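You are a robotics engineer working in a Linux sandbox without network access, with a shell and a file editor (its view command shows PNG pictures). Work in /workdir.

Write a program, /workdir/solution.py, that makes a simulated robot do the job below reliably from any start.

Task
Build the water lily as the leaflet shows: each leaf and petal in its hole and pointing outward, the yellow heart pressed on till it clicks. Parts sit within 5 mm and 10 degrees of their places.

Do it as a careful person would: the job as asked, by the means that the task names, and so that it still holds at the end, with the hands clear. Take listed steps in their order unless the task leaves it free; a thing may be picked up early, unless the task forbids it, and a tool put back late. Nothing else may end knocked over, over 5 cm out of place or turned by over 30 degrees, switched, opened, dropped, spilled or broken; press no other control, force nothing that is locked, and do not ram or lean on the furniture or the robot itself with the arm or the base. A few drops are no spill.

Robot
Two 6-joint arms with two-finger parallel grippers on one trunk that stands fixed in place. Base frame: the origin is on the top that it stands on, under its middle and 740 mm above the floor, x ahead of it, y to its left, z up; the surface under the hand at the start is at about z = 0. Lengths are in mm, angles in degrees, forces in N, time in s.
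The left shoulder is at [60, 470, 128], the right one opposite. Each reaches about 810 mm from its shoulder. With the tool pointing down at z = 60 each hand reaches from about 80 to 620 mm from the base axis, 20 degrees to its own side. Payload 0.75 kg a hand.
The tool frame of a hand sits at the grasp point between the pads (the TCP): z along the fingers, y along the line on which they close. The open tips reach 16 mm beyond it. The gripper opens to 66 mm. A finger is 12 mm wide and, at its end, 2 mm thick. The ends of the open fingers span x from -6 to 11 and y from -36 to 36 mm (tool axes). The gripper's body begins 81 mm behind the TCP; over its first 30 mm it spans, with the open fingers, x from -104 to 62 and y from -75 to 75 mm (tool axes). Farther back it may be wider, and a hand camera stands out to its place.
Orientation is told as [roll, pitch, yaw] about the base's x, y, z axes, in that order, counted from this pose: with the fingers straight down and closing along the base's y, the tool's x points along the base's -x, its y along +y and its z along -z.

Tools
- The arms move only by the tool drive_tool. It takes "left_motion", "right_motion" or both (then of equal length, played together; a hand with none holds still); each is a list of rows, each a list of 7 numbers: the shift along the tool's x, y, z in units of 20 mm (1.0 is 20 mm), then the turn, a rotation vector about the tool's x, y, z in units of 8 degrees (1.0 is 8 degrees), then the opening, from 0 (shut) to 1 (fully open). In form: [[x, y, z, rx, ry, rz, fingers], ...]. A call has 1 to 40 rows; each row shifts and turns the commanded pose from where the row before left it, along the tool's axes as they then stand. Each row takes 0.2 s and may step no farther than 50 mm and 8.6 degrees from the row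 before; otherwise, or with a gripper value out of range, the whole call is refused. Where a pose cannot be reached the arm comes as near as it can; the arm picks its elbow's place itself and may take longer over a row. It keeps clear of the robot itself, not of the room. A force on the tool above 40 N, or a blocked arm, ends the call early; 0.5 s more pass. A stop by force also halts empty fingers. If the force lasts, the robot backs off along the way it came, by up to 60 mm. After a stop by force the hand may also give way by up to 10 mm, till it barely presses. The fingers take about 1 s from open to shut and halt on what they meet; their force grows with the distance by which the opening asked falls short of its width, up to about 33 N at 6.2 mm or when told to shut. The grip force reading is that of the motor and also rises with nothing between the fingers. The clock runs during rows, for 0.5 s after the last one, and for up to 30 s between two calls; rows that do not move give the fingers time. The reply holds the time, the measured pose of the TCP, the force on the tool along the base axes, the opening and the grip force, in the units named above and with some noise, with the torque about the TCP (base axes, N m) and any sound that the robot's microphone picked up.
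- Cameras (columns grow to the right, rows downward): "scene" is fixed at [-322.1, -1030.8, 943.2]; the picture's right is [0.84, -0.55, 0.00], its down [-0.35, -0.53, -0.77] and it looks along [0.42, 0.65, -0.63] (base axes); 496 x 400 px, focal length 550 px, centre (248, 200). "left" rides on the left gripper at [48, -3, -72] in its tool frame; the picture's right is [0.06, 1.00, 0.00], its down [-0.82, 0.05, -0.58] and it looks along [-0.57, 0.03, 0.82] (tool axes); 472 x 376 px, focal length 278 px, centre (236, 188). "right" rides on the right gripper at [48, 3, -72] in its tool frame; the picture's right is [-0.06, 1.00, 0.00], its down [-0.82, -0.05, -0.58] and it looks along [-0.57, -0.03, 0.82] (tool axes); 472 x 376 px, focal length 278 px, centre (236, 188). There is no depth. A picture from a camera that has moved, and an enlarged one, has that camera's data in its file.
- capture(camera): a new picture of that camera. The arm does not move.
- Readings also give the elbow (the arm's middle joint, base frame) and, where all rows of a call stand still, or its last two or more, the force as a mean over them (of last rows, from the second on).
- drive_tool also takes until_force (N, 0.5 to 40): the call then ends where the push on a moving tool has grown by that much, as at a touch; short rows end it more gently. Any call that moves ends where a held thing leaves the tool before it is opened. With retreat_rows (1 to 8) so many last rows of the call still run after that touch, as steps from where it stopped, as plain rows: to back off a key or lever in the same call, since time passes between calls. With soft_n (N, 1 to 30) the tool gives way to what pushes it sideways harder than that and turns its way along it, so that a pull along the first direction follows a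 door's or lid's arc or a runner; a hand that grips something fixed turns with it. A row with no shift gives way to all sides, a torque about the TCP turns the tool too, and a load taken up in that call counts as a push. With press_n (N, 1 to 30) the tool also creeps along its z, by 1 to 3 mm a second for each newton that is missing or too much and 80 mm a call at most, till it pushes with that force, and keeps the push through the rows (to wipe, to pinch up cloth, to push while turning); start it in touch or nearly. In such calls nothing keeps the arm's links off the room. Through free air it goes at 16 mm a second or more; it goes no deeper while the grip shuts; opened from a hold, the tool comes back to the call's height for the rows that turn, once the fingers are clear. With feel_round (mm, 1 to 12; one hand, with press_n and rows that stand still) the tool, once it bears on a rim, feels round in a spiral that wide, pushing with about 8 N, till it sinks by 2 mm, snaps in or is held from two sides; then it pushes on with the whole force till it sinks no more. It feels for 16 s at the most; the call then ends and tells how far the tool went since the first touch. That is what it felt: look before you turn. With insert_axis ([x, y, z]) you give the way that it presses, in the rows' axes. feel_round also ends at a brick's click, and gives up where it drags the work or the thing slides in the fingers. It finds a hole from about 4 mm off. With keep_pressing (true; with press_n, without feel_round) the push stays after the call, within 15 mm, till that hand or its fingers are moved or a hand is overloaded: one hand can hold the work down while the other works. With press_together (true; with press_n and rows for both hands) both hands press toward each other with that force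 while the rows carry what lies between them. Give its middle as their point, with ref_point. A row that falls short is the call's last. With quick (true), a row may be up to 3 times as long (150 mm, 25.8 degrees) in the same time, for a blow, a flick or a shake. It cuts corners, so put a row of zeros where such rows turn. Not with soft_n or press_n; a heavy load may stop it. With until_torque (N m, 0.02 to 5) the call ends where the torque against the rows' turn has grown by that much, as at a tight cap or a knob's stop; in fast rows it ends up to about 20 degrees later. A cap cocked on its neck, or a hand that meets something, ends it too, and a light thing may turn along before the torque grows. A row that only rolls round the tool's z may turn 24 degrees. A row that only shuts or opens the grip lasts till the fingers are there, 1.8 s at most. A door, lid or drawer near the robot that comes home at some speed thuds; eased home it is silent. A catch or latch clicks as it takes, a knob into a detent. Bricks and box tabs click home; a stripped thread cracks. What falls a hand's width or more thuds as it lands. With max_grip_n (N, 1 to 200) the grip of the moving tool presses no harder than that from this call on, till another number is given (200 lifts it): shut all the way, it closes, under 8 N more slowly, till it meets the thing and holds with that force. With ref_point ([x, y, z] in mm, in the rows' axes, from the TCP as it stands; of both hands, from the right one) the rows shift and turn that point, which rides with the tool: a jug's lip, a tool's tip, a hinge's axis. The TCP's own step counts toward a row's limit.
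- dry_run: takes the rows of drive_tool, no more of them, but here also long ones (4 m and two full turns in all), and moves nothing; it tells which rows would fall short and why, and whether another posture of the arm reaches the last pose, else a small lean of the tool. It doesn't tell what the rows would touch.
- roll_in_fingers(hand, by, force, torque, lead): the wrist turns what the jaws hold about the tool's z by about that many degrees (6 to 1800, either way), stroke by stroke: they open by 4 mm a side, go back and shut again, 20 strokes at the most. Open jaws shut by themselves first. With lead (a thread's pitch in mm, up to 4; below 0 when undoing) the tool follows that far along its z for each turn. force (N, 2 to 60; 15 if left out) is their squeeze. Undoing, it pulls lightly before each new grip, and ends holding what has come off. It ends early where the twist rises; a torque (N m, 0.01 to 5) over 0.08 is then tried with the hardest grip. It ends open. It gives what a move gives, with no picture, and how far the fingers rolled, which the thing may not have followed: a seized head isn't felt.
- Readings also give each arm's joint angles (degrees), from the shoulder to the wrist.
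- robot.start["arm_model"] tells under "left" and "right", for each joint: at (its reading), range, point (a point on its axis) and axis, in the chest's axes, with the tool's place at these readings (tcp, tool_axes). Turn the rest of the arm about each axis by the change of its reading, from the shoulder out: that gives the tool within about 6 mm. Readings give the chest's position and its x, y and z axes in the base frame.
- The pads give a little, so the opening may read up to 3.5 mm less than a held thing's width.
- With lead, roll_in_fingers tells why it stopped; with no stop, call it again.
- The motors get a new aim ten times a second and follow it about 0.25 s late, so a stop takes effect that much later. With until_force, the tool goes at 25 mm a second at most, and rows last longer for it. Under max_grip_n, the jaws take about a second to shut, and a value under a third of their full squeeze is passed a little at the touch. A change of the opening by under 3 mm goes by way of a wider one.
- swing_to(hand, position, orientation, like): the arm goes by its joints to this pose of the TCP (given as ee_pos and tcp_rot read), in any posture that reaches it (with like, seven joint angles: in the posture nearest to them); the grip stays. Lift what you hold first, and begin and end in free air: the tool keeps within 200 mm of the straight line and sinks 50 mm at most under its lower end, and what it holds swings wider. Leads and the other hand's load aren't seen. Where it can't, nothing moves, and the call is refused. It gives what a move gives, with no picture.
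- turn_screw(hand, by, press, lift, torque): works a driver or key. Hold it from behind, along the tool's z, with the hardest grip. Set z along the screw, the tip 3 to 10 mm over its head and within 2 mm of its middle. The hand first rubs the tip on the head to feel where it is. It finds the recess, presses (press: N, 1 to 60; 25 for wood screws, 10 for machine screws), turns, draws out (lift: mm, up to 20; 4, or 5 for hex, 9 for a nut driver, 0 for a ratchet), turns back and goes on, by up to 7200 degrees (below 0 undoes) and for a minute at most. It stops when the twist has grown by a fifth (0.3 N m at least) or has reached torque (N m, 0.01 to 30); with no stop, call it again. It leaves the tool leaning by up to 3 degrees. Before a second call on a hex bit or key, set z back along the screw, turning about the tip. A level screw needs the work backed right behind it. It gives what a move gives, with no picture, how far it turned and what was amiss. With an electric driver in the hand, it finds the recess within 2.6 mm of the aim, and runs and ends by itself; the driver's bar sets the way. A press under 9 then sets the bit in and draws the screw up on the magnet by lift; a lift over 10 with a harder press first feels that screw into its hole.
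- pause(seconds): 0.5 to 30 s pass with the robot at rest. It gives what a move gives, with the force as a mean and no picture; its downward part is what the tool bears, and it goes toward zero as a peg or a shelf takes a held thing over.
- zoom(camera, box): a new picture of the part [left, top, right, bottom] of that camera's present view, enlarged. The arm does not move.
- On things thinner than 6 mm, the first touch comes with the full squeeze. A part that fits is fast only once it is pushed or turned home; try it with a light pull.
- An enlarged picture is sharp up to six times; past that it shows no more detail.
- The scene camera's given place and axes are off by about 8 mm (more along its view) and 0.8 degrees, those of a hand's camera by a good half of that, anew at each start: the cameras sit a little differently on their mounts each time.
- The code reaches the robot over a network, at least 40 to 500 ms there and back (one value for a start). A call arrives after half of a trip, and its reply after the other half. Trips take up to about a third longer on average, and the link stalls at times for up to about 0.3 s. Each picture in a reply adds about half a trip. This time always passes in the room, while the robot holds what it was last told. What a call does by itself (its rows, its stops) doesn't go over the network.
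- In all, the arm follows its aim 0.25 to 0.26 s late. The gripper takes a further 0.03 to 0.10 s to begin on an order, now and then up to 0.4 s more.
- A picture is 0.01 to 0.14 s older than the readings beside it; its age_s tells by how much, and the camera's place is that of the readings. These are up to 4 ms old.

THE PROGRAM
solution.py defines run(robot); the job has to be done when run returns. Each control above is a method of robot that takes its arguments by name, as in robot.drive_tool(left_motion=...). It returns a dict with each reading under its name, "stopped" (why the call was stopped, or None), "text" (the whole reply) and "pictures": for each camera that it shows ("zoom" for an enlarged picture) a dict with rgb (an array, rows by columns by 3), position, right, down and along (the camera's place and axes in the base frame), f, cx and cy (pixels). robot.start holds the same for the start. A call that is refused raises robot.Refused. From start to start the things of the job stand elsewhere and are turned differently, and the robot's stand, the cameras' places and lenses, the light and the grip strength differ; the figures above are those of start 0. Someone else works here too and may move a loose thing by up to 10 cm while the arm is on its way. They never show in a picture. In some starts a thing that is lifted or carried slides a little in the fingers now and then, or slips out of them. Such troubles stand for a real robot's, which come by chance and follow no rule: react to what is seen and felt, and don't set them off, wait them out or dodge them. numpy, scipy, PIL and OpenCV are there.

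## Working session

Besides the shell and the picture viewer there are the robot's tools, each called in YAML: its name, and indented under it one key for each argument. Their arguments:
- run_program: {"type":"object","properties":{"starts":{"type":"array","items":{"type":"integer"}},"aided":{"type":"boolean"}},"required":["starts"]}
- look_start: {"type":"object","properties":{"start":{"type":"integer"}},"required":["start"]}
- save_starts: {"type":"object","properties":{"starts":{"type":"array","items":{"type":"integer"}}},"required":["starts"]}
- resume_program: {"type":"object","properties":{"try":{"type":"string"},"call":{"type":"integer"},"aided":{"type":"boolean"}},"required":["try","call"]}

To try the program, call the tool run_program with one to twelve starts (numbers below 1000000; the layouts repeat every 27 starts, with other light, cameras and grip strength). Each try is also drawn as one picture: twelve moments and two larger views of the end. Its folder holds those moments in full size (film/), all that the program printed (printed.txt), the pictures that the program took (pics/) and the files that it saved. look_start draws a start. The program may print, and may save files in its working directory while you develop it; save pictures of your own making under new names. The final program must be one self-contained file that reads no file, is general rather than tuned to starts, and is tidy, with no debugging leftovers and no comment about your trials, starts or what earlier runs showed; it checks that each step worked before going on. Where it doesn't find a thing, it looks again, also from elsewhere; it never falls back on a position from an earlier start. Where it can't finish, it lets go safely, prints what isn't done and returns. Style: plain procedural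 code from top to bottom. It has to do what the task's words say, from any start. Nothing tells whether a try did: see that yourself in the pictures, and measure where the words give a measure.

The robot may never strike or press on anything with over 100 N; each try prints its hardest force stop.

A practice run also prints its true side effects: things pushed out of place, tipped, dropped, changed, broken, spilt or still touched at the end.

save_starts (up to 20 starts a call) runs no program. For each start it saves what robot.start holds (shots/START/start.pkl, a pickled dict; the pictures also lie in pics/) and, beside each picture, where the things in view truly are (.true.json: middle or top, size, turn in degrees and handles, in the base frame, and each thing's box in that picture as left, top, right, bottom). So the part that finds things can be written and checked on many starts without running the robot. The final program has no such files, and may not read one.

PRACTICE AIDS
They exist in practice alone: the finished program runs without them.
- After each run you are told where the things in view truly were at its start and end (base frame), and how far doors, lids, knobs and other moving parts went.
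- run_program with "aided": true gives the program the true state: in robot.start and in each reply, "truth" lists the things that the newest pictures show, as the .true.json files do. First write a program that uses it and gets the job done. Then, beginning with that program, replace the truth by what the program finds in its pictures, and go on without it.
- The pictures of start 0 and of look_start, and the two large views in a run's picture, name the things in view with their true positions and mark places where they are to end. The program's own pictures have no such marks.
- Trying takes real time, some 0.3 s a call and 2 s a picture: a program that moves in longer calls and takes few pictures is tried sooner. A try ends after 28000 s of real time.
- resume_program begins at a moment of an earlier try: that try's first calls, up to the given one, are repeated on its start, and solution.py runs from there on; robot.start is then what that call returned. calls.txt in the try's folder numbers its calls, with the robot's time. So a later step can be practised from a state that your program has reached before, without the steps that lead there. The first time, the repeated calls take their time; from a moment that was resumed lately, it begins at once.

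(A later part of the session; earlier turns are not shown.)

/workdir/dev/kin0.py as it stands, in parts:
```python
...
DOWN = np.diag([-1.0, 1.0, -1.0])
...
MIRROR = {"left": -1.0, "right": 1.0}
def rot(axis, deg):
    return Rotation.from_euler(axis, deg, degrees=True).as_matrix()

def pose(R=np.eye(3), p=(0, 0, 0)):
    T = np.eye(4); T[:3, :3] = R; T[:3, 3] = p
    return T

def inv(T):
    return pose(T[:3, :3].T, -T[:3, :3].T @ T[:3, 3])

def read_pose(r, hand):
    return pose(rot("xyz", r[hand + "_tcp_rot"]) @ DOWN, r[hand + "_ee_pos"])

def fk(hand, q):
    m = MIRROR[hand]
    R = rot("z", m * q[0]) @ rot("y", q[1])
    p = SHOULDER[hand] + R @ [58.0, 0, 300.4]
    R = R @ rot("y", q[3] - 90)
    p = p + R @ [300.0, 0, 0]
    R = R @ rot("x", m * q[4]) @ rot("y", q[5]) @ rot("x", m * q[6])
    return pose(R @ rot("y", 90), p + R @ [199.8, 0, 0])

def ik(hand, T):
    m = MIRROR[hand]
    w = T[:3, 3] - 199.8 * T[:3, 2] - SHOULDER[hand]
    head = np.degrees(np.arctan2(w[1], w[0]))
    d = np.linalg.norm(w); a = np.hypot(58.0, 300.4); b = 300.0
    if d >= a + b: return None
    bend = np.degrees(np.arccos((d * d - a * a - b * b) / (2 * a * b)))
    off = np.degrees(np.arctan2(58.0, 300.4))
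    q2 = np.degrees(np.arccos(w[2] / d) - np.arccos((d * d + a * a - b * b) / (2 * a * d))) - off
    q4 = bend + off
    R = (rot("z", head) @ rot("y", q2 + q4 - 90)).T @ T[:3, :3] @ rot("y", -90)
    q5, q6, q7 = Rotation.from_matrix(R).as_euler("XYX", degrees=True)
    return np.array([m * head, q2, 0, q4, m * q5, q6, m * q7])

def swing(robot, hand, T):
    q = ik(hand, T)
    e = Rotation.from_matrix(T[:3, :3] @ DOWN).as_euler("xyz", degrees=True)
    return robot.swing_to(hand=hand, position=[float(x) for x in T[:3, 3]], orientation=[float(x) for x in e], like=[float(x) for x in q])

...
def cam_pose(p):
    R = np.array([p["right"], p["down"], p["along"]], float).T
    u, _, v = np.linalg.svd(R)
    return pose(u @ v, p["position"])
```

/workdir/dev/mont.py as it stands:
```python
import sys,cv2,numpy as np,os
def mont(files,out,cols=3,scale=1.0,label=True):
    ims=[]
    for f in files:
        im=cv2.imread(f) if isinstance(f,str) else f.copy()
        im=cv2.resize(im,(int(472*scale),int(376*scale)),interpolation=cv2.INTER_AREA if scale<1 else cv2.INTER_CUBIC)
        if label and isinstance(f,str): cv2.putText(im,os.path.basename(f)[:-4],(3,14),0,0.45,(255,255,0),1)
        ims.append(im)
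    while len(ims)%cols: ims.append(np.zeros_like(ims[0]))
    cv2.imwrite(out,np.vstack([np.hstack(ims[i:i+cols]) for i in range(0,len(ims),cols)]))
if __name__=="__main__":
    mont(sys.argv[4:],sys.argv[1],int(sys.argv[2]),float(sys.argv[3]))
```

run_program:
  starts: [3]
  aided: true

```text
start 3: the program ran to its end; ended at 74 s after 71 calls; force stops 0; side effects: none; picture: runs/005_start3/film.png
truly, at the start (base frame, mm): lily pad middle [414.0, 31.0, 23.0], turned 85.0 degrees; lily leaf middle [261.0, 76.0, 5.0], turned -31.0 degrees; lily leaf middle [291.0, -181.0, 13.0], turned -177.0 degrees; lily leaf middle [112.0, -285.0, 5.0], turned -99.0 degrees; large petal middle [263.0, 503.0, 8.0], turned 68.0 degrees; large petal middle [156.0, 200.0, 3.0], turned 92.0 degrees; large petal middle [452.0, 321.0, 11.0], turned 177.0 degrees; large petal middle [420.0, 511.0, 8.0], turned 36.0 degrees; large petal middle [117.0, 288.0, 3.0], turned 72.0 degrees; small petal middle [320.0, 173.0, 4.0], turned -62.0 degrees; small petal middle [200.0, -212.0, 12.0], turned -179.0 degrees; small petal middle [277.0, -374.0, 4.0], turned 105.0 degrees; small petal middle [448.0, -134.0, 8.0], turned 123.0 degrees; small petal middle [163.0, -51.0, 4.0], turned 67.0 degrees; lily heart middle [305.0, 380.0, 26.0], turned 41.0 degrees; leaf board middle [345.0, -195.0, 12.0], turned -90.0 degrees
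truly, at the end (base frame, mm): lily pad middle [414.0, 31.0, 23.0], turned 85.0 degrees; lily leaf middle [261.0, 76.0, 5.0], turned -31.0 degrees; lily leaf middle [291.0, -181.0, 13.0], turned -177.0 degrees; lily leaf middle [112.0, -285.0, 5.0], turned -99.0 degrees; large petal middle [263.0, 503.0, 8.0], turned 68.0 degrees; large petal middle [156.0, 200.0, 3.0], turned 92.0 degrees; large petal middle [452.0, 321.0, 11.0], turned 177.0 degrees; large petal middle [420.0, 511.0, 8.0], turned 36.0 degrees; large petal middle [117.0, 288.0, 3.0], turned 72.0 degrees; small petal middle [320.0, 173.0, 4.0], turned -62.0 degrees; small petal middle [200.0, -212.0, 12.0], turned -179.0 degrees; small petal middle [277.0, -374.0, 4.0], turned 105.0 degrees; small petal middle [448.0, -134.0, 8.0], turned 123.0 degrees; small petal middle [163.0, -51.0, 4.0], turned 67.0 degrees; lily heart middle [305.0, 380.0, 26.0], turned 41.0 degrees; leaf board middle [345.0, -195.0, 12.0], turned -90.0 degrees
64 [-0.5  2.3 -4.5  0.8  0.6 -0. ] [-0.1, 0.5, 0.8] [-0.18  0.25  0.    0.42 -0.1   0.42 -0.08] None
ax2 1 49.7 real 0.63 [-0.3  2.  -4.   0.8  0.6 -0. ] [-0.8, 1.3, 0.3] [-0.08  0.3   0.    0.3  -0.1   0.4  -0.08] None
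ax2 1 50.6 real 0.86 [ 0.6  1.2 -3.1  0.6  0.4 -0. ] [0.7, 0.1, 1.0] [-0.08  0.24  0.    0.18 -0.1   0.27 -0.08] None
ax2 1 51.6 real 0.43 [ 0.6  1.2 -2.3  0.6  0.4 -0. ] [0.0, -0.5, 1.0] [-0.08  0.19  0.    0.07 -0.1   0.44 -0.08] None
ax2 1 52.5 real 0.57 [ 0.6  0.9 -3.1  0.5  0.3 -0. ] [-0.1, -0.7, 1.1] [-0.08  0.13  0.    0.25 -0.1   0.22 -0.08] None
ax2 -1 53.4 real 0.63 [ 0.3  1.2 -4.5  0.6  0.4 -0. ] [-0.5, 0.4, 0.5] [-0.08  0.29  0.    0.37 -0.1   0.04 -0.08] None
ax2 -1 54.3 real 0.57 [ 0.2  1.4 -5.8  0.7  0.4 -0. ] [-0.3, 0.2, 0.7] [-0.08  0.34  0.    0.48 -0.1  -0.03 -0.08] None
ax2 -1 55.2 real 0.57 [-0.5  1.9 -6.7  0.8  0.6 -0. ] [0.3, 0.6, 0.6] [-0.08  0.4   0.    0.6  -0.1   0.1  -0.08] None
ax2 -1 56.1 real 0.83 [-0.8   2.3  -7.7   0.9   0.7  -0.01] [-1.0, 0.7, 0.5] [-0.08  0.45  0.    0.72 -0.1   0.02 -0.08] None
ax2 -1 57.0 real 0.65 [-1.1   2.7  -8.7   1.1   0.8  -0.01] [-1.2, 0.4, -0.7] [-0.08  0.51  0.    0.84 -0.1   0.05 -0.08] None
ax2 -1 57.9 real 0.60 [-1.6   3.1  -9.6   1.2   0.9  -0.01] [0.1, 2.9, -0.9] [-0.08  0.56  0.    0.96 -0.1   0.08 -0.08] None
ax2 -1 58.8 real 0.63 [ -1.9    3.7  -10.3    1.3    1.    -0.01] [-0.7, 1.3, -0.8] [-0.08  0.62  0.    0.98 -0.1   0.   -0.08] None
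ax2 -1 59.7 real 0.59 [ -2.1    3.9  -11.2    1.4    1.1   -0.01] [-0.4, 0.3, 0.6] [-0.08  0.67  0.    1.1  -0.1  -0.07 -0.08] None
ax2 -1 60.6 real 0.59 [ -2.5    4.2  -12.     1.5    1.2   -0.02] [-0.6, 1.1, -0.6] [-0.08  0.72  0.    1.13 -0.1   0.06 -0.08] None
ax2 -1 61.5 real 0.90 [ -2.8    4.6  -12.8    1.6    1.3   -0.02] [-1.9, 1.0, -1.4] [-0.08  0.77  0.    1.25 -0.1   0.08 -0.08] None
ax2 -1 62.4 real 0.63 [ -2.4    3.9  -12.4    1.6    1.3   -0.02] [-1.4, 2.0, -1.2] [-0.08  0.82  0.    1.07 -0.1   0.21 -0.08] None
ax2 -1 63.3 real 0.54 [ -2.3    3.7  -11.9    1.6    1.3   -0.02] [-1.6, 1.8, -1.4] [-0.08  0.87  0.    0.9  -0.1   0.33 -0.08] None
ax2 20 64.2 real 0.49 [-0.1  1.2 -1.2  0.5  0.3 -0. ] [-0.5, -0.1, 0.9] [-0.08 -0.04  0.    0.14 -0.1   0.59 -0.08] None
ax2 -20 65.1 real 0.40 [ -2.9    4.8  -15.9    2.     1.6    0.07] [-0.3, -1.5, -2.7] [-0.08  1.17  0.    1.4  -0.1   0.03 -0.08] None
zero40 73.8 real 4.95 [ -2.3    3.8  -12.7    1.7    1.3   -0.02] [0.7, 0.4, -0.6] [-0.08  0.97  0.    0.9  -0.1   0.23 -0.08] None
```

```bash
cd /workdir; cat $(ls -d runs/* | tail -1)/printed.txt | grep -v "^right\|^chest" | tr -s ' '
```

```text
swing 1.2 real 0.75 [-1.9 -1.2 -2.4 0.5 0.4 0.2] [1.6, -0.7, 1.1] [ 0.26 0.2 0. 0.1 -0. 0.41 0.46] None
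time_s: 1.2
left_ee_pos: [328.1, 148.8, 117.6]
left_tcp_rot: [0.5, 0.4, 0.2]
left_wrist_force: [1.6, -0.7, 1.1]
left_wrist_torque: [0.03, 0.03, 0.06]
left_opening: 66.1
left_gripper_force: 0.0
left_joint angles: [50.1, 14.6, 0.0, 92.1, 0.0, 74.0, 50.3]
left_elbow: [144.4, 368.6, 400.2]
pause 2.9 real 0.90 [-2.2 -0.3 -3.5 0.6 0.4 0.2] [-0.5, 0.3, 1.1] [ 0.26 0.2 0. 0.3 -0. 0.31 0.46] None
zero 4.1 real 0.67 [-2.3 -0.1 -3.8 0.6 0.4 0.2] [0.1, -0.5, 0.6] [ 0.26 0.2 0. 0.4 -0. 0.31 0.46] None
zero 5.0 real 0.82 [-2.3 0. -4. 0.6 0.5 0.2] [0.2, 0.1, 0.9] [ 0.26 0.2 0. 0.4 -0. 0.21 0.36] None
ax0 1 5.9 real 0.54 [-1.3 -0.2 -4.3 0.7 0.5 0.2] [0.3, -1.0, 0.7] [ 0.15 0.31 0. 0.23 -0. 0.26 0.25] None
ax0 1 6.8 real 0.71 [-0.4 -0.1 -4.5 0.7 0.5 0.2] [0.6, -1.2, 0.7] [ 0.05 0.43 0. 0.16 -0. 0.31 0.15] None
ax0 1 7.7 real 0.64 [ 0.1 0.8 -5.5 0.8 0.6 0.2] [0.6, -2.0, 1.4] [-0.06 0.55 0. 0.19 -0. 0.36 0.04] None
ax0 1 8.6 real 0.61 [ 0.5 1.7 -7.1 0.9 0.7 0.19] [1.3, -0.5, 0.6] [-0.16 0.66 0. 0.32 -0. 0.22 -0.06] None
ax0 1 9.5 real 0.58 [ 0.7 2.2 -7.9 1. 0.8 0.19] [1.2, -1.6, 0.5] [-0.27 0.78 0. 0.35 -0. 0.27 -0.17] None
ax0 1 10.4 real 0.61 [ 1.2 1.8 -7.9 1. 0.8 0.19] [1.2, -0.2, 0.0] [-0.28 0.89 0. 0.19 -0. 0.32 -0.08] None
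ax0 1 11.3 real 0.59 [ 0.9 1.8 -8.6 1.1 0.9 0.19] [2.3, -2.2, 0.4] [-0.28 1.01 0. 0.22 -0. 0.27 -0.08] None
ax0 1 12.3 real 0.79 [ 0.6 1.8 -9.4 1.3 1. 0.19] [1.5, -2.3, -0.4] [-0.19 1.12 0. 0.26 -0. 0.32 -0.09] None
ax0 -1 13.2 real 0.55 [-0.4 1.7 -9.5 1.2 0.9 0.19] [1.6, -0.4, 0.7] [-0.08 0.91 0. 0.42 -0. 0.17 0.02] None
ax0 -1 14.1 real 0.63 [-1.5 1.7 -9.5 1.2 0.9 0.19] [0.7, -1.2, -0.9] [ 0.02 0.79 0. 0.59 -0. 0.12 0.12] None
ax0 -1 15.0 real 0.63 [-2.6 1.8 -9.4 1.3 0.9 0.19] [0.0, -0.6, -0.5] [ 0.13 0.68 0. 0.75 -0. 0.17 0.23] None
ax0 -1 15.9 real 0.67 [-3.5 1.8 -9.4 1.3 0.9 0.19] [-0.2, -0.4, -0.2] [ 0.24 0.56 0. 0.92 -0. 0.12 0.34] None
ax0 -1 16.8 real 0.63 [-4.5 1.7 -9.3 1.2 0.9 0.19] [-1.0, 0.9, 0.0] [ 0.34 0.45 0. 1.09 -0. 0.06 0.44] None
ax0 -1 17.7 real 1.09 [-5.5 2.2 -9.2 1.4 1. 0.09] [-0.8, 1.2, -1.2] [ 0.45 0.33 0. 1.16 -0. 0.11 0.45] None
ax0 -1 18.6 real 0.76 [-6.1 2.3 -9. 1.3 1. 0.09] [-2.4, 1.1, 0.1] [ 0.45 0.31 0. 1.33 -0. 0.06 0.55] None
ax0 -1 19.5 real 0.66 [-5.6 1.9 -8.2 1.2 0.9 0.09] [-1.9, 2.2, -1.5] [ 0.46 0.2 0. 1.3 -0. 0.11 0.46] None
ax0 -1 20.4 real 0.58 [-5. 1.9 -7.9 1.1 0.8 0.09] [-2.5, 1.5, -0.3] [ 0.36 0.18 0. 1.17 -0. 0.15 0.46] None
ax0 -1 21.3 real 0.56 [-4.8 2.7 -7.6 1.1 0.9 0.09] [-2.6, 1.6, -0.5] [ 0.26 0.16 0. 1.24 -0. 0.1 0.36] None
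ax0 -1 22.2 real 0.66 [-5.6 2.6 -7.5 1.1 0.8 0.09] [-2.0, 2.6, -0.3] [ 0.37 0.04 0. 1.31 -0. 0.04 0.47] None
ax0 -1 23.1 real 1.21 [-6.4 2.6 -8. 1.2 0.9 0.09] [-1.5, 2.3, -0.8] [ 0.47 0.02 0. 1.49 -0. -0.01 0.47] None
ax0 20 24.0 real 0.62 [ 0.4 1.5 -12.2 1.5 1.1 -0.11] [2.9, -2.2, 0.4] [-0.16 1.43 0. 0.26 -0. 0.11 -0.26] None
ax0 -20 24.9 real 0.69 [-5.8 3.5 -9.4 1.1 0.9 0.19] [-1.4, 3.1, -0.3] [ 0.27 0.02 0. 1.79 -0. -0.31 0.47] None
ax1 1 25.9 real 0.62 [-5.1 2.2 -9.2 1.1 0.9 -0.01] [-2.7, 2.3, -0.9] [ 0.36 0.26 0. 1.38 -0. -0.15 0.36] None
ax1 1 26.8 real 0.64 [-4.9 1.1 -9.1 1.1 0.9 -0.01] [-1.3, 0.9, -0.7] [ 0.45 0.4 0. 1.08 -0. -0.08 0.45] None
ax1 1 27.7 real 0.60 [-4.1 0.6 -8.9 1.1 0.9 0.09] [-1.1, 1.2, -0.9] [ 0.34 0.54 0. 0.88 -0. 0.08 0.34] None
ax1 1 28.6 real 0.85 [-4.1 -0.2 -8.8 1.2 0.9 0.09] [-0.1, -0.1, -0.7] [ 0.43 0.68 0. 0.68 -0. 0.14 0.43] None
ax1 1 29.6 real 0.64 [-3.4 -0.4 -9. 1.2 0.9 -0.01] [0.1, 0.2, -0.2] [ 0.42 0.81 0. 0.48 -0. 0.2 0.42] None
ax1 1 30.5 real 0.60 [-2.9 -1. -9. 1.2 0.9 -0.01] [1.1, -1.4, 0.9] [ 0.41 0.95 0. 0.28 -0. 0.27 0.41] None
ax1 1 31.4 real 0.61 [-2.5 -1.6 -8.8 1.2 0.9 -0.01] [1.2, -1.3, -0.2] [ 0.4 1.09 0. 0.09 -0. 0.33 0.4 ] None
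ax1 1 32.3 real 0.57 [-2.3 -1.6 -9.5 1.2 1. 0.09] [0.8, -2.1, 0.8] [ 0.39 1.22 0. 0.09 -0. 0.39 0.39] None
ax1 -1 33.2 real 0.37 [-2.3 -0.4 -9.6 1.2 1. 0.09] [1.2, -1.6, 1.0] [ 0.3 1.09 0. 0.29 -0. 0.33 0.3 ] None
ax1 -1 34.1 real 0.56 [-2.3 0.6 -9.6 1.2 1. 0.09] [-0.7, -0.9, -0.3] [ 0.21 0.85 0. 0.48 -0. 0.27 0.21] None
ax1 -1 35.0 real 0.41 [-2.3 1.7 -9.5 1.2 1. 0.09] [0.4, -0.3, -0.6] [ 0.12 0.71 0. 0.68 -0. 0.2 0.12] None
ax1 -1 35.9 real 0.45 [-2.4 2.8 -9.4 1.3 1. 0.09] [-0.9, 1.0, -0.3] [ 0.03 0.58 0. 0.88 -0. 0.14 0.03] None
ax1 -1 36.8 real 0.56 [-2.6 3.9 -9.3 1.3 1. 0.09] [-0.5, 1.7, -0.9] [-0.06 0.44 0. 1.08 -0. 0.18 -0.06] None
ax1 -1 37.7 real 0.60 [-2.5 4.6 -9.1 1.3 1. 0.09] [-1.6, 1.3, -0.6] [-0.15 0.3 0. 1.18 -0. 0.12 -0.15] None
ax1 -1 38.8 real 0.63 [-2.1 4.5 -7.9 1.2 0.9 0.09] [-2.1, 2.3, -1.0] [-0.14 0.16 0. 1.18 -0. 0.15 -0.14] None
ax1 -1 39.7 real 0.80 [-1.6 4.8 -7.9 1.1 0.9 0.09] [-2.4, 2.9, -0.3] [-0.23 0.22 0. 1.19 -0. 0.09 -0.13] None
ax1 -1 40.6 real 0.52 [-1.6 4.9 -8. 1.1 0.9 0.09] [-1.6, 1.9, -1.2] [-0.22 0.19 0. 1.19 -0. 0.12 -0.22] None
ax1 -1 41.5 real 0.46 [-1.4 5. -8.1 1.1 0.9 0.09] [-2.4, 2.6, 0.0] [-0.3 0.15 0. 1.19 -0. 0.06 -0.2 ] None
ax1 -1 42.5 real 0.76 [-1.9 4.2 -7.9 1.1 0.9 0.09] [-1.1, 2.0, -1.4] [-0.19 0.21 0. 1.1 -0. 0.09 -0.09] None
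ax1 -1 43.4 real 0.63 [-1.4 4.9 -7.8 1.1 0.8 0.09] [-2.1, 2.6, -0.8] [-0.28 0.17 0. 1.1 -0. 0.13 -0.18] None
ax1 20 44.3 real 0.64 [ -0.9 -1.5 -11.3 1.4 1.2 0.19] [2.4, -2.9, 0.5] [ 0.23 1.6 0. -0.16 -0. 0.46 0.43] None
ax1 -20 45.2 real 0.82 [-1.9 4.1 -8.3 1.1 0.9 -0.01] [-2.0, 2.8, -0.5] [-0.18 0.27 0. 1.1 -0.1 0.03 -0.28] None
ax2 1 46.1 real 0.62 [-1.2 3.6 -7.2 1.1 0.8 -0.01] [-1.7, 2.9, 0.8] [-0.18 0.32 0. 0.78 -0.1 0.3 -0.18] None
ax2 1 47.0 real 0.61 [-1. 3.2 -6.7 1.1 0.8 -0.01] [-1.1, 1.5, 0.0] [-0.18 0.36 0. 0.66 -0.1 0.38 -0.18] None
ax2 1 47.9 real 0.61 [-1. 3.1 -5.4 1. 0.7 -0.01] [-0.4, 1.2, 0.7] [-0.18 0.31 0. 0.54 -0.1 0.45 -0.18] None
ax2 1 48.8 real 0.64 [-0.5 2.3 -4.5 0.8 0.6 -0. ] [-0.1, 0.5, 0.8] [-0.18 0.25 0. 0.42 -0.1 0.42 -0.08] None
ax2 1 49.7 real 0.63 [-0.3 2. -4. 0.8 0.6 -0. ] [-0.8, 1.3, 0.3] [-0.08 0.3 0. 0.3 -0.1 0.4 -0.08] None
ax2 1 50.6 real 0.86 [ 0.6 1.2 -3.1 0.6 0.4 -0. ] [0.7, 0.1, 1.0] [-0.08 0.24 0. 0.18 -0.1 0.27 -0.08] None
ax2 1 51.6 real 0.43 [ 0.6 1.2 -2.3 0.6 0.4 -0. ] [0.0, -0.5, 1.0] [-0.08 0.19 0. 0.07 -0.1 0.44 -0.08] None
ax2 1 52.5 real 0.57 [ 0.6 0.9 -3.1 0.5 0.3 -0. ] [-0.1, -0.7, 1.1] [-0.08 0.13 0. 0.25 -0.1 0.22 -0.08] None
ax2 -1 53.4 real 0.63 [ 0.3 1.2 -4.5 0.6 0.4 -0. ] [-0.5, 0.4, 0.5] [-0.08 0.29 0. 0.37 -0.1 0.04 -0.08] None
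ax2 -1 54.3 real 0.57 [ 0.2 1.4 -5.8 0.7 0.4 -0. ] [-0.3, 0.2, 0.7] [-0.08 0.34 0. 0.48 -0.1 -0.03 -0.08] None
ax2 -1 55.2 real 0.57 [-0.5 1.9 -6.7 0.8 0.6 -0. ] [0.3, 0.6, 0.6] [-0.08 0.4 0. 0.6 -0.1 0.1 -0.08] None
ax2 -1 56.1 real 0.83 [-0.8 2.3 -7.7 0.9 0.7 -0.01] [-1.0, 0.7, 0.5] [-0.08 0.45 0. 0.72 -0.1 0.02 -0.08] None
ax2 -1 57.0 real 0.65 [-1.1 2.7 -8.7 1.1 0.8 -0.01] [-1.2, 0.4, -0.7] [-0.08 0.51 0. 0.84 -0.1 0.05 -0.08] None
ax2 -1 57.9 real 0.60 [-1.6 3.1 -9.6 1.2 0.9 -0.01] [0.1, 2.9, -0.9] [-0.08 0.56 0. 0.96 -0.1 0.08 -0.08] None
ax2 -1 58.8 real 0.63 [ -1.9 3.7 -10.3 1.3 1. -0.01] [-0.7, 1.3, -0.8] [-0.08 0.62 0. 0.98 -0.1 0. -0.08] None
ax2 -1 59.7 real 0.59 [ -2.1 3.9 -11.2 1.4 1.1 -0.01] [-0.4, 0.3, 0.6] [-0.08 0.67 0. 1.1 -0.1 -0.07 -0.08] None
ax2 -1 60.6 real 0.59 [ -2.5 4.2 -12. 1.5 1.2 -0.02] [-0.6, 1.1, -0.6] [-0.08 0.72 0. 1.13 -0.1 0.06 -0.08] None
ax2 -1 61.5 real 0.90 [ -2.8 4.6 -12.8 1.6 1.3 -0.02] [-1.9, 1.0, -1.4] [-0.08 0.77 0. 1.25 -0.1 0.08 -0.08] None
ax2 -1 62.4 real 0.63 [ -2.4 3.9 -12.4 1.6 1.3 -0.02] [-1.4, 2.0, -1.2] [-0.08 0.82 0. 1.07 -0.1 0.21 -0.08] None
ax2 -1 63.3 real 0.54 [ -2.3 3.7 -11.9 1.6 1.3 -0.02] [-1.6, 1.8, -1.4] [-0.08 0.87 0. 0.9 -0.1 0.33 -0.08] None
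ax2 20 64.2 real 0.49 [-0.1 1.2 -1.2 0.5 0.3 -0. ] [-0.5, -0.1, 0.9] [-0.08 -0.04 0. 0.14 -0.1 0.59 -0.08] None
ax2 -20 65.1 real 0.40 [ -2.9 4.8 -15.9 2. 1.6 0.07] [-0.3, -1.5, -2.7] [-0.08 1.17 0. 1.4 -0.1 0.03 -0.08] None
zero40 73.8 real 4.95 [ -2.3 3.8 -12.7 1.7 1.3 -0.02] [0.7, 0.4, -0.6] [-0.08 0.97 0. 0.9 -0.1 0.23 -0.08] None
```

```bash
cd /workdir; sed -i 's/\[58.0, 0, 300.4\]/[59.55, 0, 300.0]/; s/np.hypot(58.0, 300.4)/np.hypot(59.55, 300.0)/; s/np.arctan2(58.0, 300.4)/np.arctan2(59.55, 300.0)/' dev/kin0.py
cat >> dev/kin0.py <<'EOF'

def project(p, X):
    c = (np.asarray(X, float) - p["position"]) @ np.array([p["right"], p["down"], p["along"]]).T
    return c[..., :2] / c[..., 2:] * p["f"] + [p["cx"], p["cy"]]
EOF
cat dev/kin0.py > solution.py; cat >> solution.py <<'EOF'
def run(robot):
    np.set_printoptions(precision=2,suppress=True,linewidth=200)
    s=robot.start
    X={h:inv(read_pose(s,h))@cam_pose(s["pictures"][h]) for h in ("left","right")}
    log=[]
    def view(h,tag,c,rad,yaw,pitch,dist,roll=0,extra=()):
        R=rot("z",yaw)@rot("y",pitch)@rot("x",roll)@DOWN
        C=R@X[h][:3,:3]
        d=C@np.array([0,-0.42,1]); d/=np.linalg.norm(d)
        T=pose(C,np.array(c)-d*dist)@inv(X[h])
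        q=ik(h,T)
        pts=np.array([[0,36,16],[0,-36,16],[-104,75,-81],[-104,-75,-81],[62,75,-72],[62,-75,-72]])@T[:3,:3].T+T[:3,3]
        if q is None or abs(q[6])>172 or abs(q[4])>170 or q[5]>124 or q[3]<15 or pts[:,2].min()<48 or pts[:,0].max()>510 or pts[:,0].min()<70:
            print("skip",tag,yaw,pitch); return
        try: r=swing(robot,h,T)
        except robot.Refused as e:
            print("refused",e); return
        r=robot.pause(seconds=0.5)
        Cw=read_pose(r,h)@X[h]
        v=(inv(Cw)@np.r_[c,1])[:3]; u=v[:2]/v[2]*278.1+[236,188]; k=rad*278/v[2]
        full=robot.capture(camera=h)["pictures"][h]
        box=[max(0,u[0]-k),max(0,u[1]-k),min(472,u[0]+k),min(376,u[1]+k)]
        z=[robot.zoom(camera=h,box=[float(b) for b in box])["pictures"]["zoom"]]
        if tag=="pad":
            for dx in (-1,1):
                for dy in (-1,1):
                    uu=u+np.array([dx,dy])*k*0.45; kk=k*0.5
                    z.append(robot.zoom(camera=h,box=[float(b) for b in [max(0,uu[0]-kk),max(0,uu[1]-kk),min(472,uu[0]+kk),min(376,uu[1]+kk)]])["pictures"]["zoom"])
        log.append(dict(tag=tag,hand=h,r={k:v for k,v in r.items() if k not in("truth",)},full=full,zoom=z))
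    swing(robot,"right",pose(DOWN,[300,-400,250]))
    for tag,c,rad,dist in (("pad",[414,31,20],105,230),("leaf",[261,76,10],50,190),("small",[320,173,10],48,190),("large",[156,200,10],50,190),("heart",[305,380,26],38,190)):
        for yaw in (-170,-125,-80,-35,10,55,100):
            for pitch,roll in ((10,0),(-30,0)):
                view("left",tag,c,rad,yaw,pitch,dist,roll)
        for yaw,pitch,roll in ((-60,45,0),(30,45,0),(-150,45,0),(-60,-50,0),(0,-50,0)):
            view("left",tag,c,rad,yaw,pitch,dist+30,roll)
    for h in ("left","right"):
        swing(robot,h,pose(DOWN,[300,300*-MIRROR[h],200]))
        for o in (1,0.75,0.5,0.3,0.15,0):
            r=robot.drive_tool(**{h+"_motion":[[0]*6+[o]]})
            full=robot.capture(camera=h)["pictures"][h]
            z=[robot.zoom(camera=h,box=[110,100,362,300])["pictures"]["zoom"]]
            log.append(dict(tag="fingers",hand=h,r={k:v for k,v in r.items() if k not in("truth",)},full=full,zoom=z))
    pickle.dump(log,open("log.pkl","wb"))
    print("."*3000)
EOF
```

```text
(no output)
```

run_program:
  starts: [3]
  aided: true

```text
start 3: the program ran to its end; ended at 280 s after 320 calls; force stops 0; side effects: none; picture: runs/006_start3/film.png
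truly, at the start (base frame, mm): lily pad middle [414.0, 31.0, 23.0], turned 85.0 degrees; lily leaf middle [261.0, 76.0, 5.0], turned -31.0 degrees; lily leaf middle [291.0, -181.0, 13.0], turned -177.0 degrees; lily leaf middle [112.0, -285.0, 5.0], turned -99.0 degrees; large petal middle [263.0, 503.0, 8.0], turned 68.0 degrees; large petal middle [156.0, 200.0, 3.0], turned 92.0 degrees; large petal middle [452.0, 321.0, 11.0], turned 177.0 degrees; large petal middle [420.0, 511.0, 8.0], turned 36.0 degrees; large petal middle [117.0, 288.0, 3.0], turned 72.0 degrees; small petal middle [320.0, 173.0, 4.0], turned -62.0 degrees; small petal middle [200.0, -212.0, 12.0], turned -179.0 degrees; small petal middle [277.0, -374.0, 4.0], turned 105.0 degrees; small petal middle [448.0, -134.0, 8.0], turned 123.0 degrees; small petal middle [163.0, -51.0, 4.0], turned 67.0 degrees; lily heart middle [305.0, 380.0, 26.0], turned 41.0 degrees; leaf board middle [345.0, -195.0, 12.0], turned -90.0 degrees
truly, at the end (base frame, mm): lily pad middle [432.0, 112.0, 23.0], turned 86.0 degrees; lily leaf middle [261.0, 76.0, 5.0], turned -31.0 degrees; lily leaf middle [291.0, -181.0, 13.0], turned -177.0 degrees; lily leaf middle [112.0, -285.0, 5.0], turned -99.0 degrees; large petal middle [263.0, 503.0, 8.0], turned 68.0 degrees; large petal middle [156.0, 200.0, 3.0], turned 92.0 degrees; large petal middle [452.0, 321.0, 11.0], turned 177.0 degrees; large petal middle [420.0, 511.0, 8.0], turned 36.0 degrees; large petal middle [117.0, 288.0, 3.0], turned 72.0 degrees; small petal middle [320.0, 173.0, 4.0], turned -62.0 degrees; small petal middle [200.0, -212.0, 12.0], turned -179.0 degrees; small petal middle [277.0, -374.0, 4.0], turned 105.0 degrees; small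 petal middle [448.0, -134.0, 8.0], turned 123.0 degrees; small petal middle [163.0, -51.0, 4.0], turned 67.0 degrees; lily heart middle [305.0, 380.0, 26.0], turned 41.0 degrees; petal board middle [354.0, 382.0, 12.0], turned -89.0 degrees
..............................................................................................................................................................................................................................................................................................................................................................................................................................................................................................................................................................................................................................................................................................................................................................................................................................................................................................................................................................................................................................................................................................................................................................................................................................................................................................................................................................................................................................................................................................................................................................................................................................................................................................................................................................................................................................................................................................................................................................................................................................................................................................................................................................................................................................................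.....................................................................................................................................................................................................................................................................................................................................................
```

```bash
cd /workdir; grep -c skip runs/006_start3/printed.txt; grep refused runs/006_start3/printed.txt | cut -c1-300; ls runs/006_start3; df -h . | tail -1; cd dev; python3 -c "
import pickle,cv2
from mont import mont
L=pickle.load(open('../runs/006_start3/log.pkl','rb'))
print([(i,l['tag']) for i,l in enumerate(L)])
def lab(i):
    im=L[i]['zoom'][0]['rgb'][...,::-1].copy(); cv2.putText(im,str(i),(5,30),0,1,(255,255,0),2); return im
mont([lab(i) for i in range(len(L))],'../tmp/m.png',10,0.42)
"
```

```text
31
refused it found no way there; nothing moved
calls.txt
film
film.png
log.pkl
pics
printed.txt
solution.py
/dev/vda        252G  1.6G   80G   2% /
[(0, 'pad'), (1, 'pad'), (2, 'pad'), (3, 'pad'), (4, 'pad'), (5, 'pad'), (6, 'pad'), (7, 'leaf'), (8, 'leaf'), (9, 'leaf'), (10, 'leaf'), (11, 'leaf'), (12, 'leaf'), (13, 'leaf'), (14, 'leaf'), (15, 'leaf'), (16, 'leaf'), (17, 'leaf'), (18, 'leaf'), (19, 'leaf'), (20, 'leaf'), (21, 'leaf'), (22, 'small'), (23, 'small'), (24, 'small'), (25, 'small'), (26, 'small'), (27, 'small'), (28, 'small'), (29, 'small'), (30, 'small'), (31, 'small'), (32, 'small'), (33, 'small'), (34, 'small'), (35, 'small'), (36, 'small'), (37, 'small'), (38, 'small'), (39, 'large'), (40, 'large'), (41, 'large'), (42, 'large'), (43, 'large'), (44, 'large'), (45, 'large'), (46, 'large'), (47, 'heart'), (48, 'heart'), (49, 'heart'), (50, 'heart'), (51, 'heart'), (52, 'heart'), (53, 'heart'), (54, 'heart'), (55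, 'heart'), (56, 'heart'), (57, 'heart'), (58, 'heart'), (59, 'heart'), (60, 'heart'), (61, 'heart'), (62, 'heart'), (63, 'fingers'), (64, 'fingers'), (65, 'fingers'), (66, 'fingers'), (67, 'fingers'), (68, 'fingers'), (69, 'fingers'), (70, 'fingers'), (71, 'fingers'), (72, 'fingers'), (73, 'fingers'), (74, 'fingers')]
```

View /workdir/tmp/m.png

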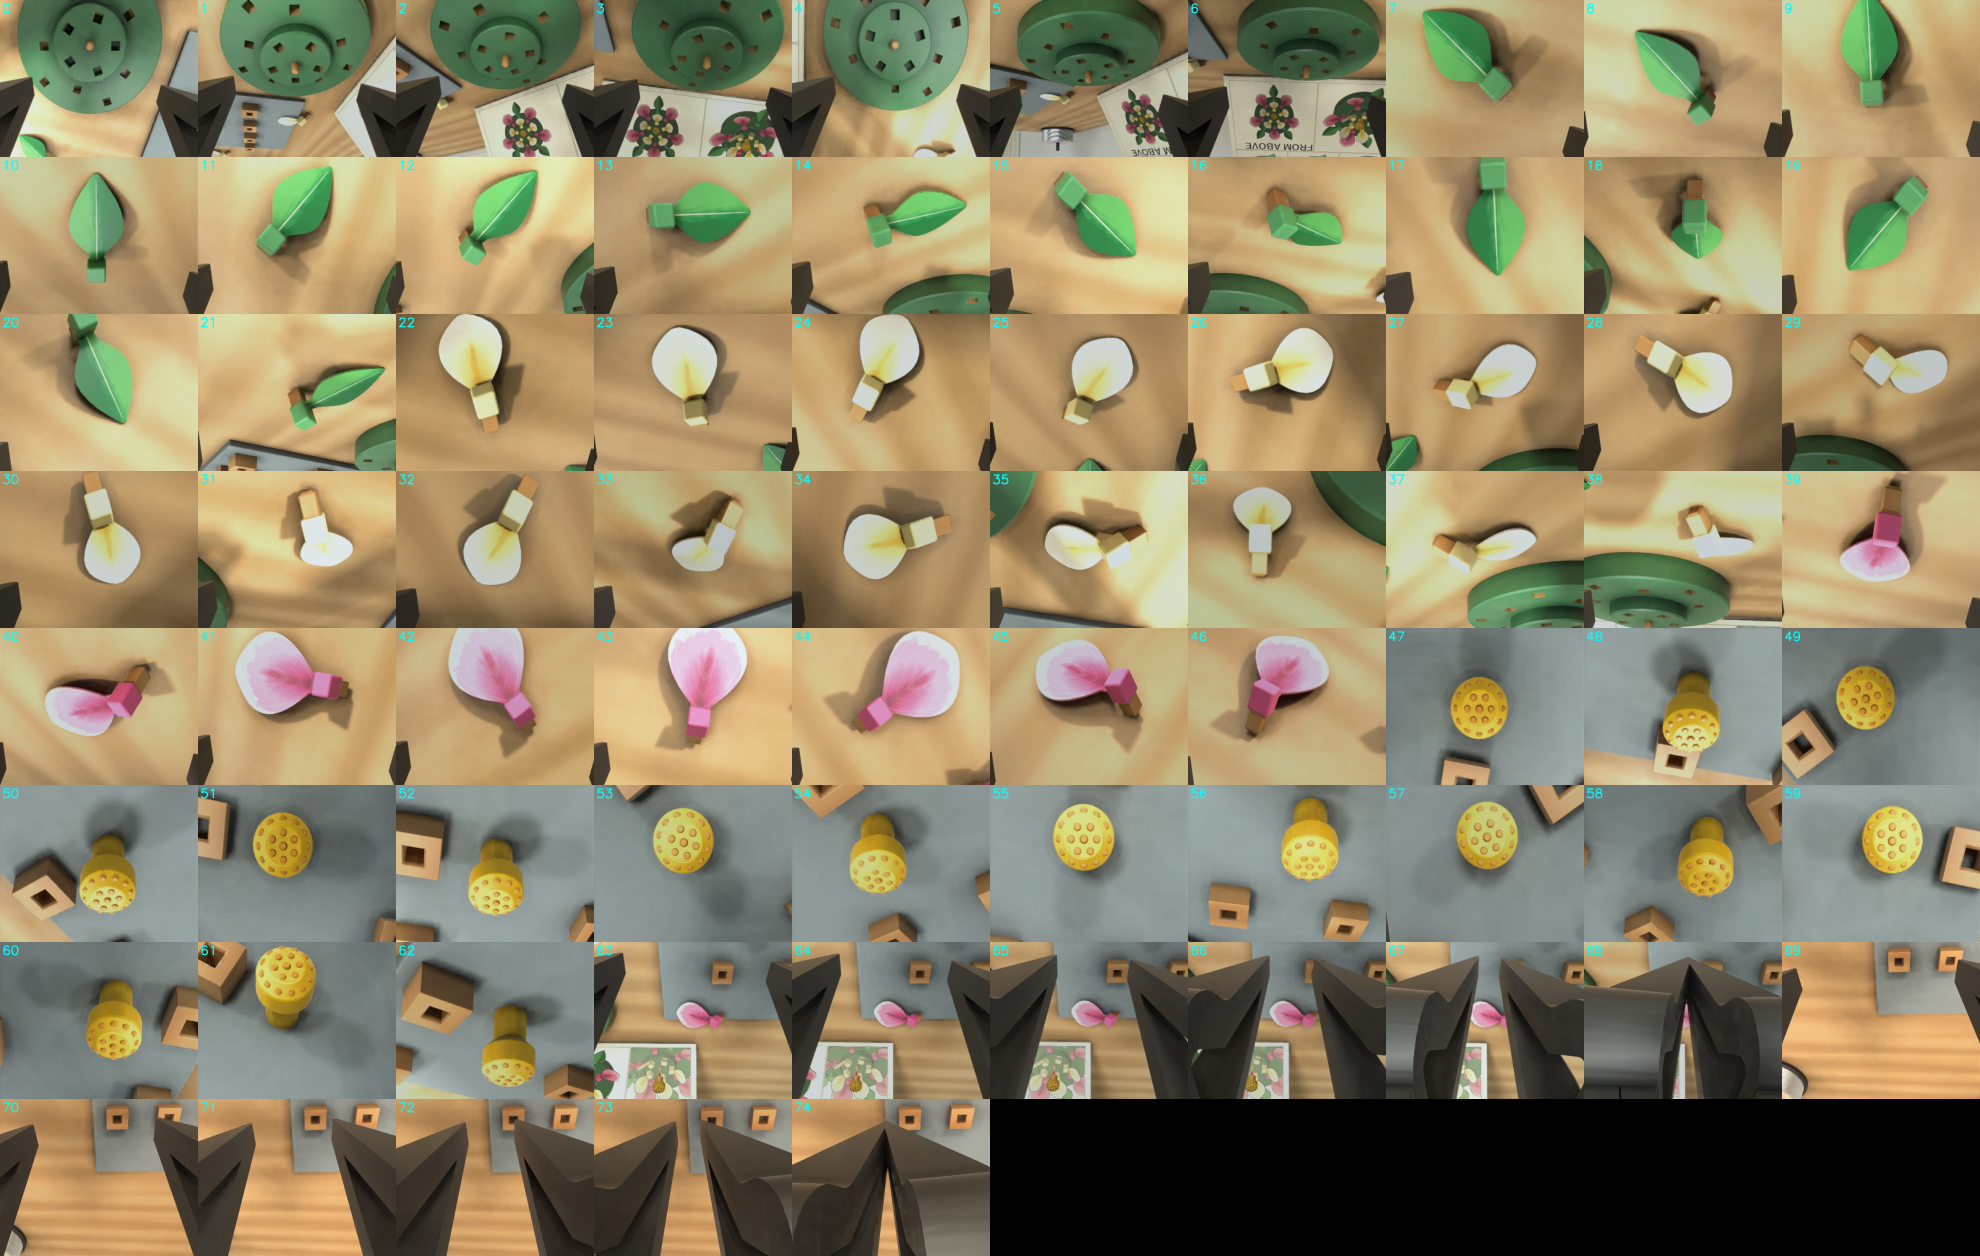

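```bash
cd /workdir/dev; python3 -c "
import pickle,cv2
from mont import mont
L=pickle.load(open('../runs/006_start3/log.pkl','rb'))
print([L[i]['r'][L[i]['hand']+'_opening'] for i in range(63,75)])
mont([L[i]['full']['rgb'][...,::-1] for i in (63,65,66,67)]+[L[0]['zoom'][i]['rgb'][...,::-1] for i in (1,3)],'../tmp/m.png',3,1.3)
"
```

```text
[66.1, 50.0, 33.1, 19.8, 10.1, 0.2, 65.6, 50.1, 33.2, 20.0, 10.3, 0.0]
```

View /workdir/tmp/m.png

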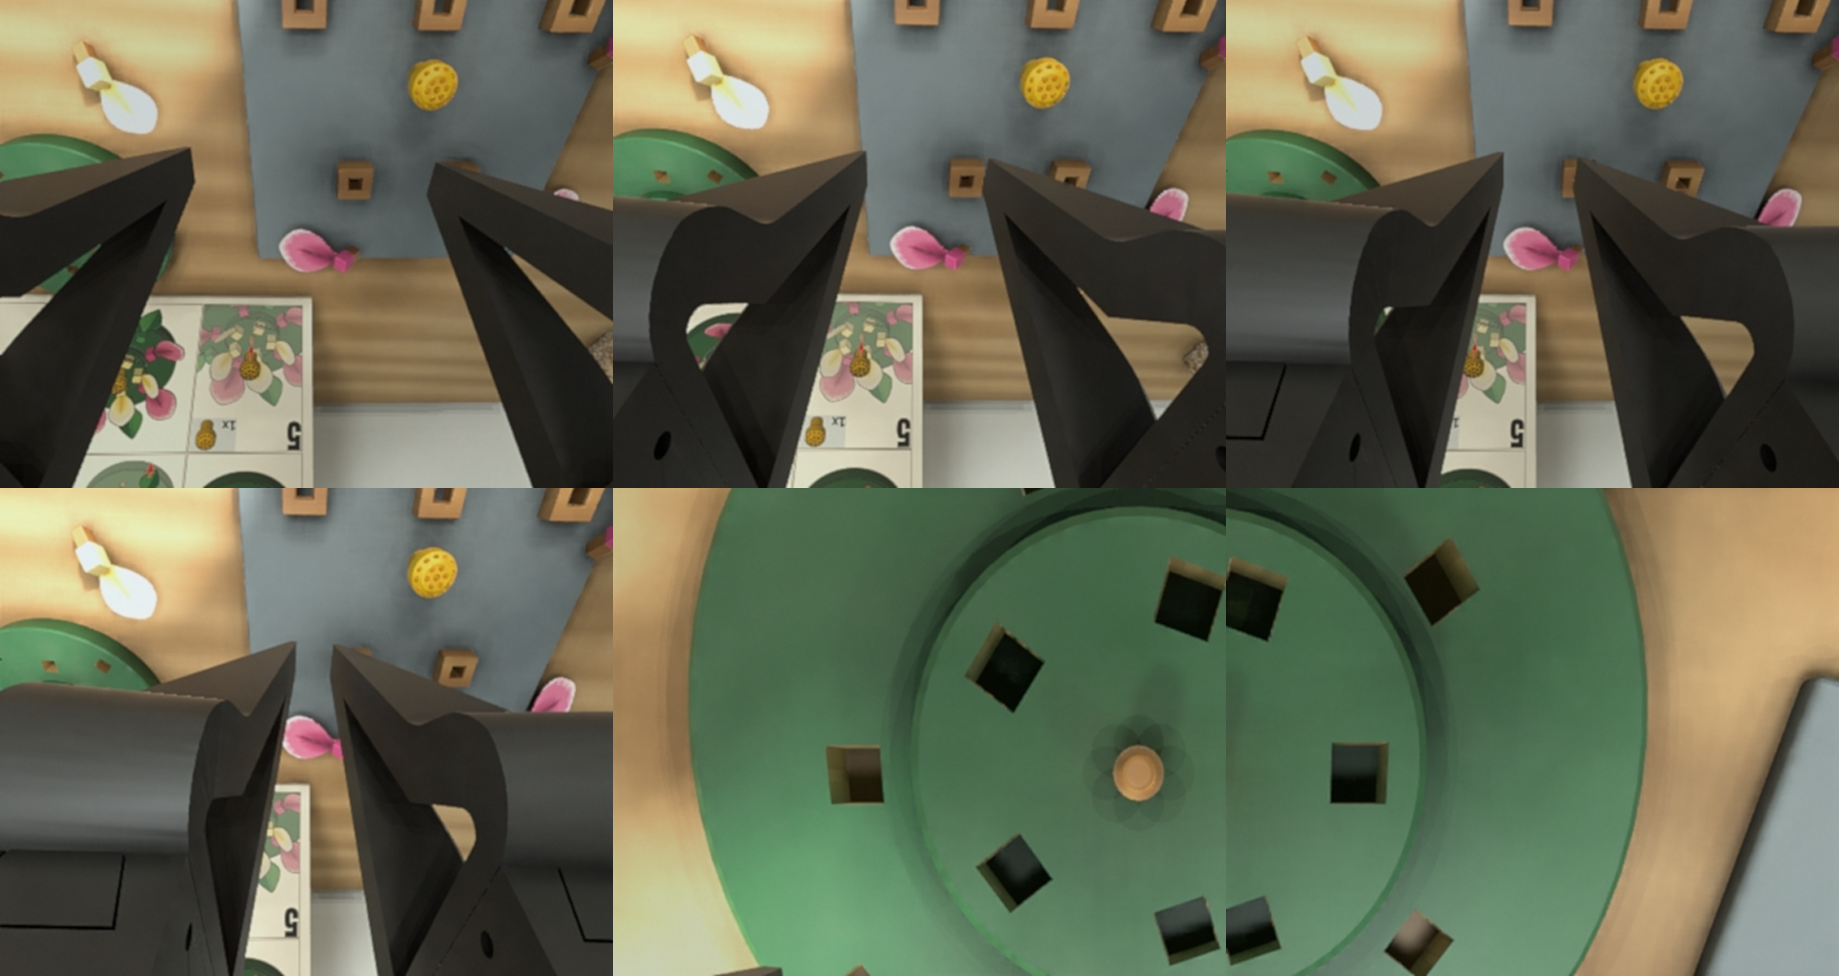

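```bash
cd /workdir/dev; cat > padfit0.py <<'EOF'
from kin0 import *
from mont import mont
from scipy.optimize import least_squares
from scipy.spatial import cKDTree
np.set_printoptions(precision=3,suppress=True,linewidth=200)
L=pickle.load(open('../runs/006_start3/log.pkl','rb'))[:7]
def T6(v): return pose(Rotation.from_rotvec(v[3:]).as_matrix(),v[:3])
def v6(T): return np.r_[T[:3,3],Rotation.from_matrix(T[:3,:3]).as_rotvec()]
def proj(p,T,X,K):
    c=X@T[:3,:3].T+T[:3,3]; x=c[:,:2]/c[:,2:]; r2=(x*x).sum(1,keepdims=True)
    return (x*(1+K[0]*r2)*(1+K[1])+K[2:4])*p['f']+[p['cx']-.5,p['cy']-.5]
def green(p):
    im=p['rgb'].astype(np.float32); return (im[...,1]-im[...,0])/(im.sum(2)+30)
def holes(g):
    return [(g[0],a,g[5]) for a in range(0,360,72)]+[(g[1],a+36,g[6]) for a in range(0,360,72)]+[(g[2],a,g[6]) for a in (0,144,216)]
def model(g):
    P=[];N=[]
    for r,a,z in holes(g):
        for k in range(4):
            R=rot('z',a+90*k)
            for t in np.linspace(-3,3,5):
                P.append(rot('z',a)@[r,0,z]+R@[g[3]/2,t,0]); N.append(R[:,0])
    return np.array(P),np.array(N)
g=np.array([25,47,65,10,79,30,17.]);K=np.zeros(4)
Ts=[]
for l in L:
    p=l['zoom'][0]; m=(green(p)>0.03).astype(np.uint8)
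    n,lab,st,ce=cv2.connectedComponentsWithStats(1-m)
    ce=ce[(st[:,4]>40)&(st[:,4]<1500)]; tree=cKDTree(ce)
    C=np.array([rot('z',a)@[r,0,z] for r,a,z in holes(g)])
    best=None
    for yaw in range(85,85+360,90):
        T=inv(cam_pose(p))@pose(rot('z',yaw),[414,31,0])
        u=proj(p,T,C,K)
        for c in ce:
            for j in (0,2):
                d,i=tree.query(u-u[j]+c); s=np.minimum(d,15).sum()
                if best is None or s<best[0]: best=(s,yaw,T,d<15,i)
    s,yaw,T,ok,i=best
    v=least_squares(lambda v:(proj(p,T6(v),C[ok],K)-ce[i[ok]]).ravel(),v6(T),loss='soft_l1').x
    print(s,yaw,ok.sum()); Ts.append(v)
Ts=np.array(Ts)
from scipy.ndimage import map_coordinates
for it,rng in enumerate((2.5,1.5,1,0.7,0.7)):
    P,N=model(g); obs=[]
    for i,l in enumerate(L):
        for p in l['zoom']:
            T=T6(Ts[i]); u=proj(p,T,P,K); t=proj(p,T,P+np.cross(N,[0,0,.1]),K)-u; t/=np.linalg.norm(t,axis=1)[:,None]
            n=t[:,::-1]*[1,-1]; n*=np.sign(((proj(p,T,P+N,K)-u)*n).sum(1))[:,None]
            w=max(2,rng*p['f']/230); s=np.arange(-w,w+.01,.25)
            q=u[:,None]+s[None,:,None]*n[:,None]
            im=p['rgb'].astype(np.float32); G=cv2.GaussianBlur(im[...,1]-im[...,0],(0,0),1)
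            val=map_coordinates(G,[q[...,1],q[...,0]],order=3); d=np.gradient(val,axis=1)*4; j=d.argmax(1)
            ok=(d.max(1)>4)&(j>0)&(j<len(s)-1)&(u>8).all(1)&(u<[464,368]).all(1)
            obs.append((i,p,ok,q[np.arange(len(j)),j][ok],n[ok]))
    def unpack(x):
        gg=g.copy(); gg[[0,1,3,5]]=x[:4]; KK=np.zeros(4); KK[:2]=x[4:6]
        return gg,KK,x[6:].reshape(-1,6)
    def res(x):
        gg,KK,TT=unpack(x); P,_=model(gg)
        return np.concatenate([((proj(p,T6(TT[i]),P[ok],KK)-q)*n).sum(1) for i,p,ok,q,n in obs])
    r=least_squares(res,np.r_[g[[0,1,3,5]],K[:2],Ts.ravel()],loss='soft_l1',f_scale=.5,x_scale='jac',max_nfev=30)
    g,K,Ts=unpack(r.x); print(g,K,np.median(abs(r.fun)),len(r.fun))
ims=[]
for i,l in enumerate(L):
    p=l['zoom'][0]; im=cv2.resize(p['rgb'][...,::-1],None,fx=1,fy=1).copy()
    a=np.radians(np.arange(0,360,3)); ring=lambda r,z:np.c_[r*np.cos(a),r*np.sin(a),a*0+z]
    for u in proj(p,T6(Ts[i]),np.vstack([model(g)[0],ring(79,g[6]),ring(79,0),ring(38,g[5]),ring(38,g[6])]),K): cv2.circle(im,(int(round(u[0])),int(round(u[1]))),0,(0,0,255))
    ims.append(im); W=cam_pose(p)@T6(Ts[i]); print(W[:3,3],Rotation.from_matrix(W[:3,:3]).as_euler('zyx',degrees=True))
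mont([ims[i] for i in (0,1,5,6)],'../tmp/m.png',2,1.8)
pickle.dump((g,K,Ts),open('padfit0.pkl','wb'))
EOF
python3 padfit0.py
```

```text
151.26144621681965 85 4
90.4367537467368 355 13
91.71563196780038 355 11
70.64340879465534 355 11
153.08168653702108 85 4
91.86360560590725 355 11
51.63096329437484 355 13
[26.006 49.126 65.     9.253 79.    29.934 17.   ] [-0.014 -0.01   0.     0.   ] 0.2992692986096762 3044
[26.082 49.207 65.     9.238 79.    29.849 17.   ] [-0.006 -0.006  0.     0.   ] 0.2494421017560994 3102
[26.099 49.223 65.     9.241 79.    29.793 17.   ] [-0.001 -0.003  0.     0.   ] 0.22833365331567995 2976
[26.099 49.229 65.     9.238 79.    29.787 17.   ] [-0.001 -0.002  0.     0.   ] 0.23861079207328884 2928
[26.101 49.231 65.     9.239 79.    29.784 17.   ] [-0.001 -0.003  0.     0.   ] 0.2448554273273162 2923
[393.809  53.83   -1.917] [ 87.689  14.62  -13.164]
[410.127  35.835  -0.767] [-4.596  3.364 -0.58 ]
[411.547  45.08   -8.429] [-3.161  2.904  0.278]
[407.796  45.22   -7.625] [-3.143  2.566  0.35 ]
[399.347  45.034   9.419] [85.273 -6.824 -6.964]
[413.022  30.099  -1.151] [-4.845  2.946 -1.772]
[417.115  53.625  -8.146] [-2.119  1.503  0.382]
```

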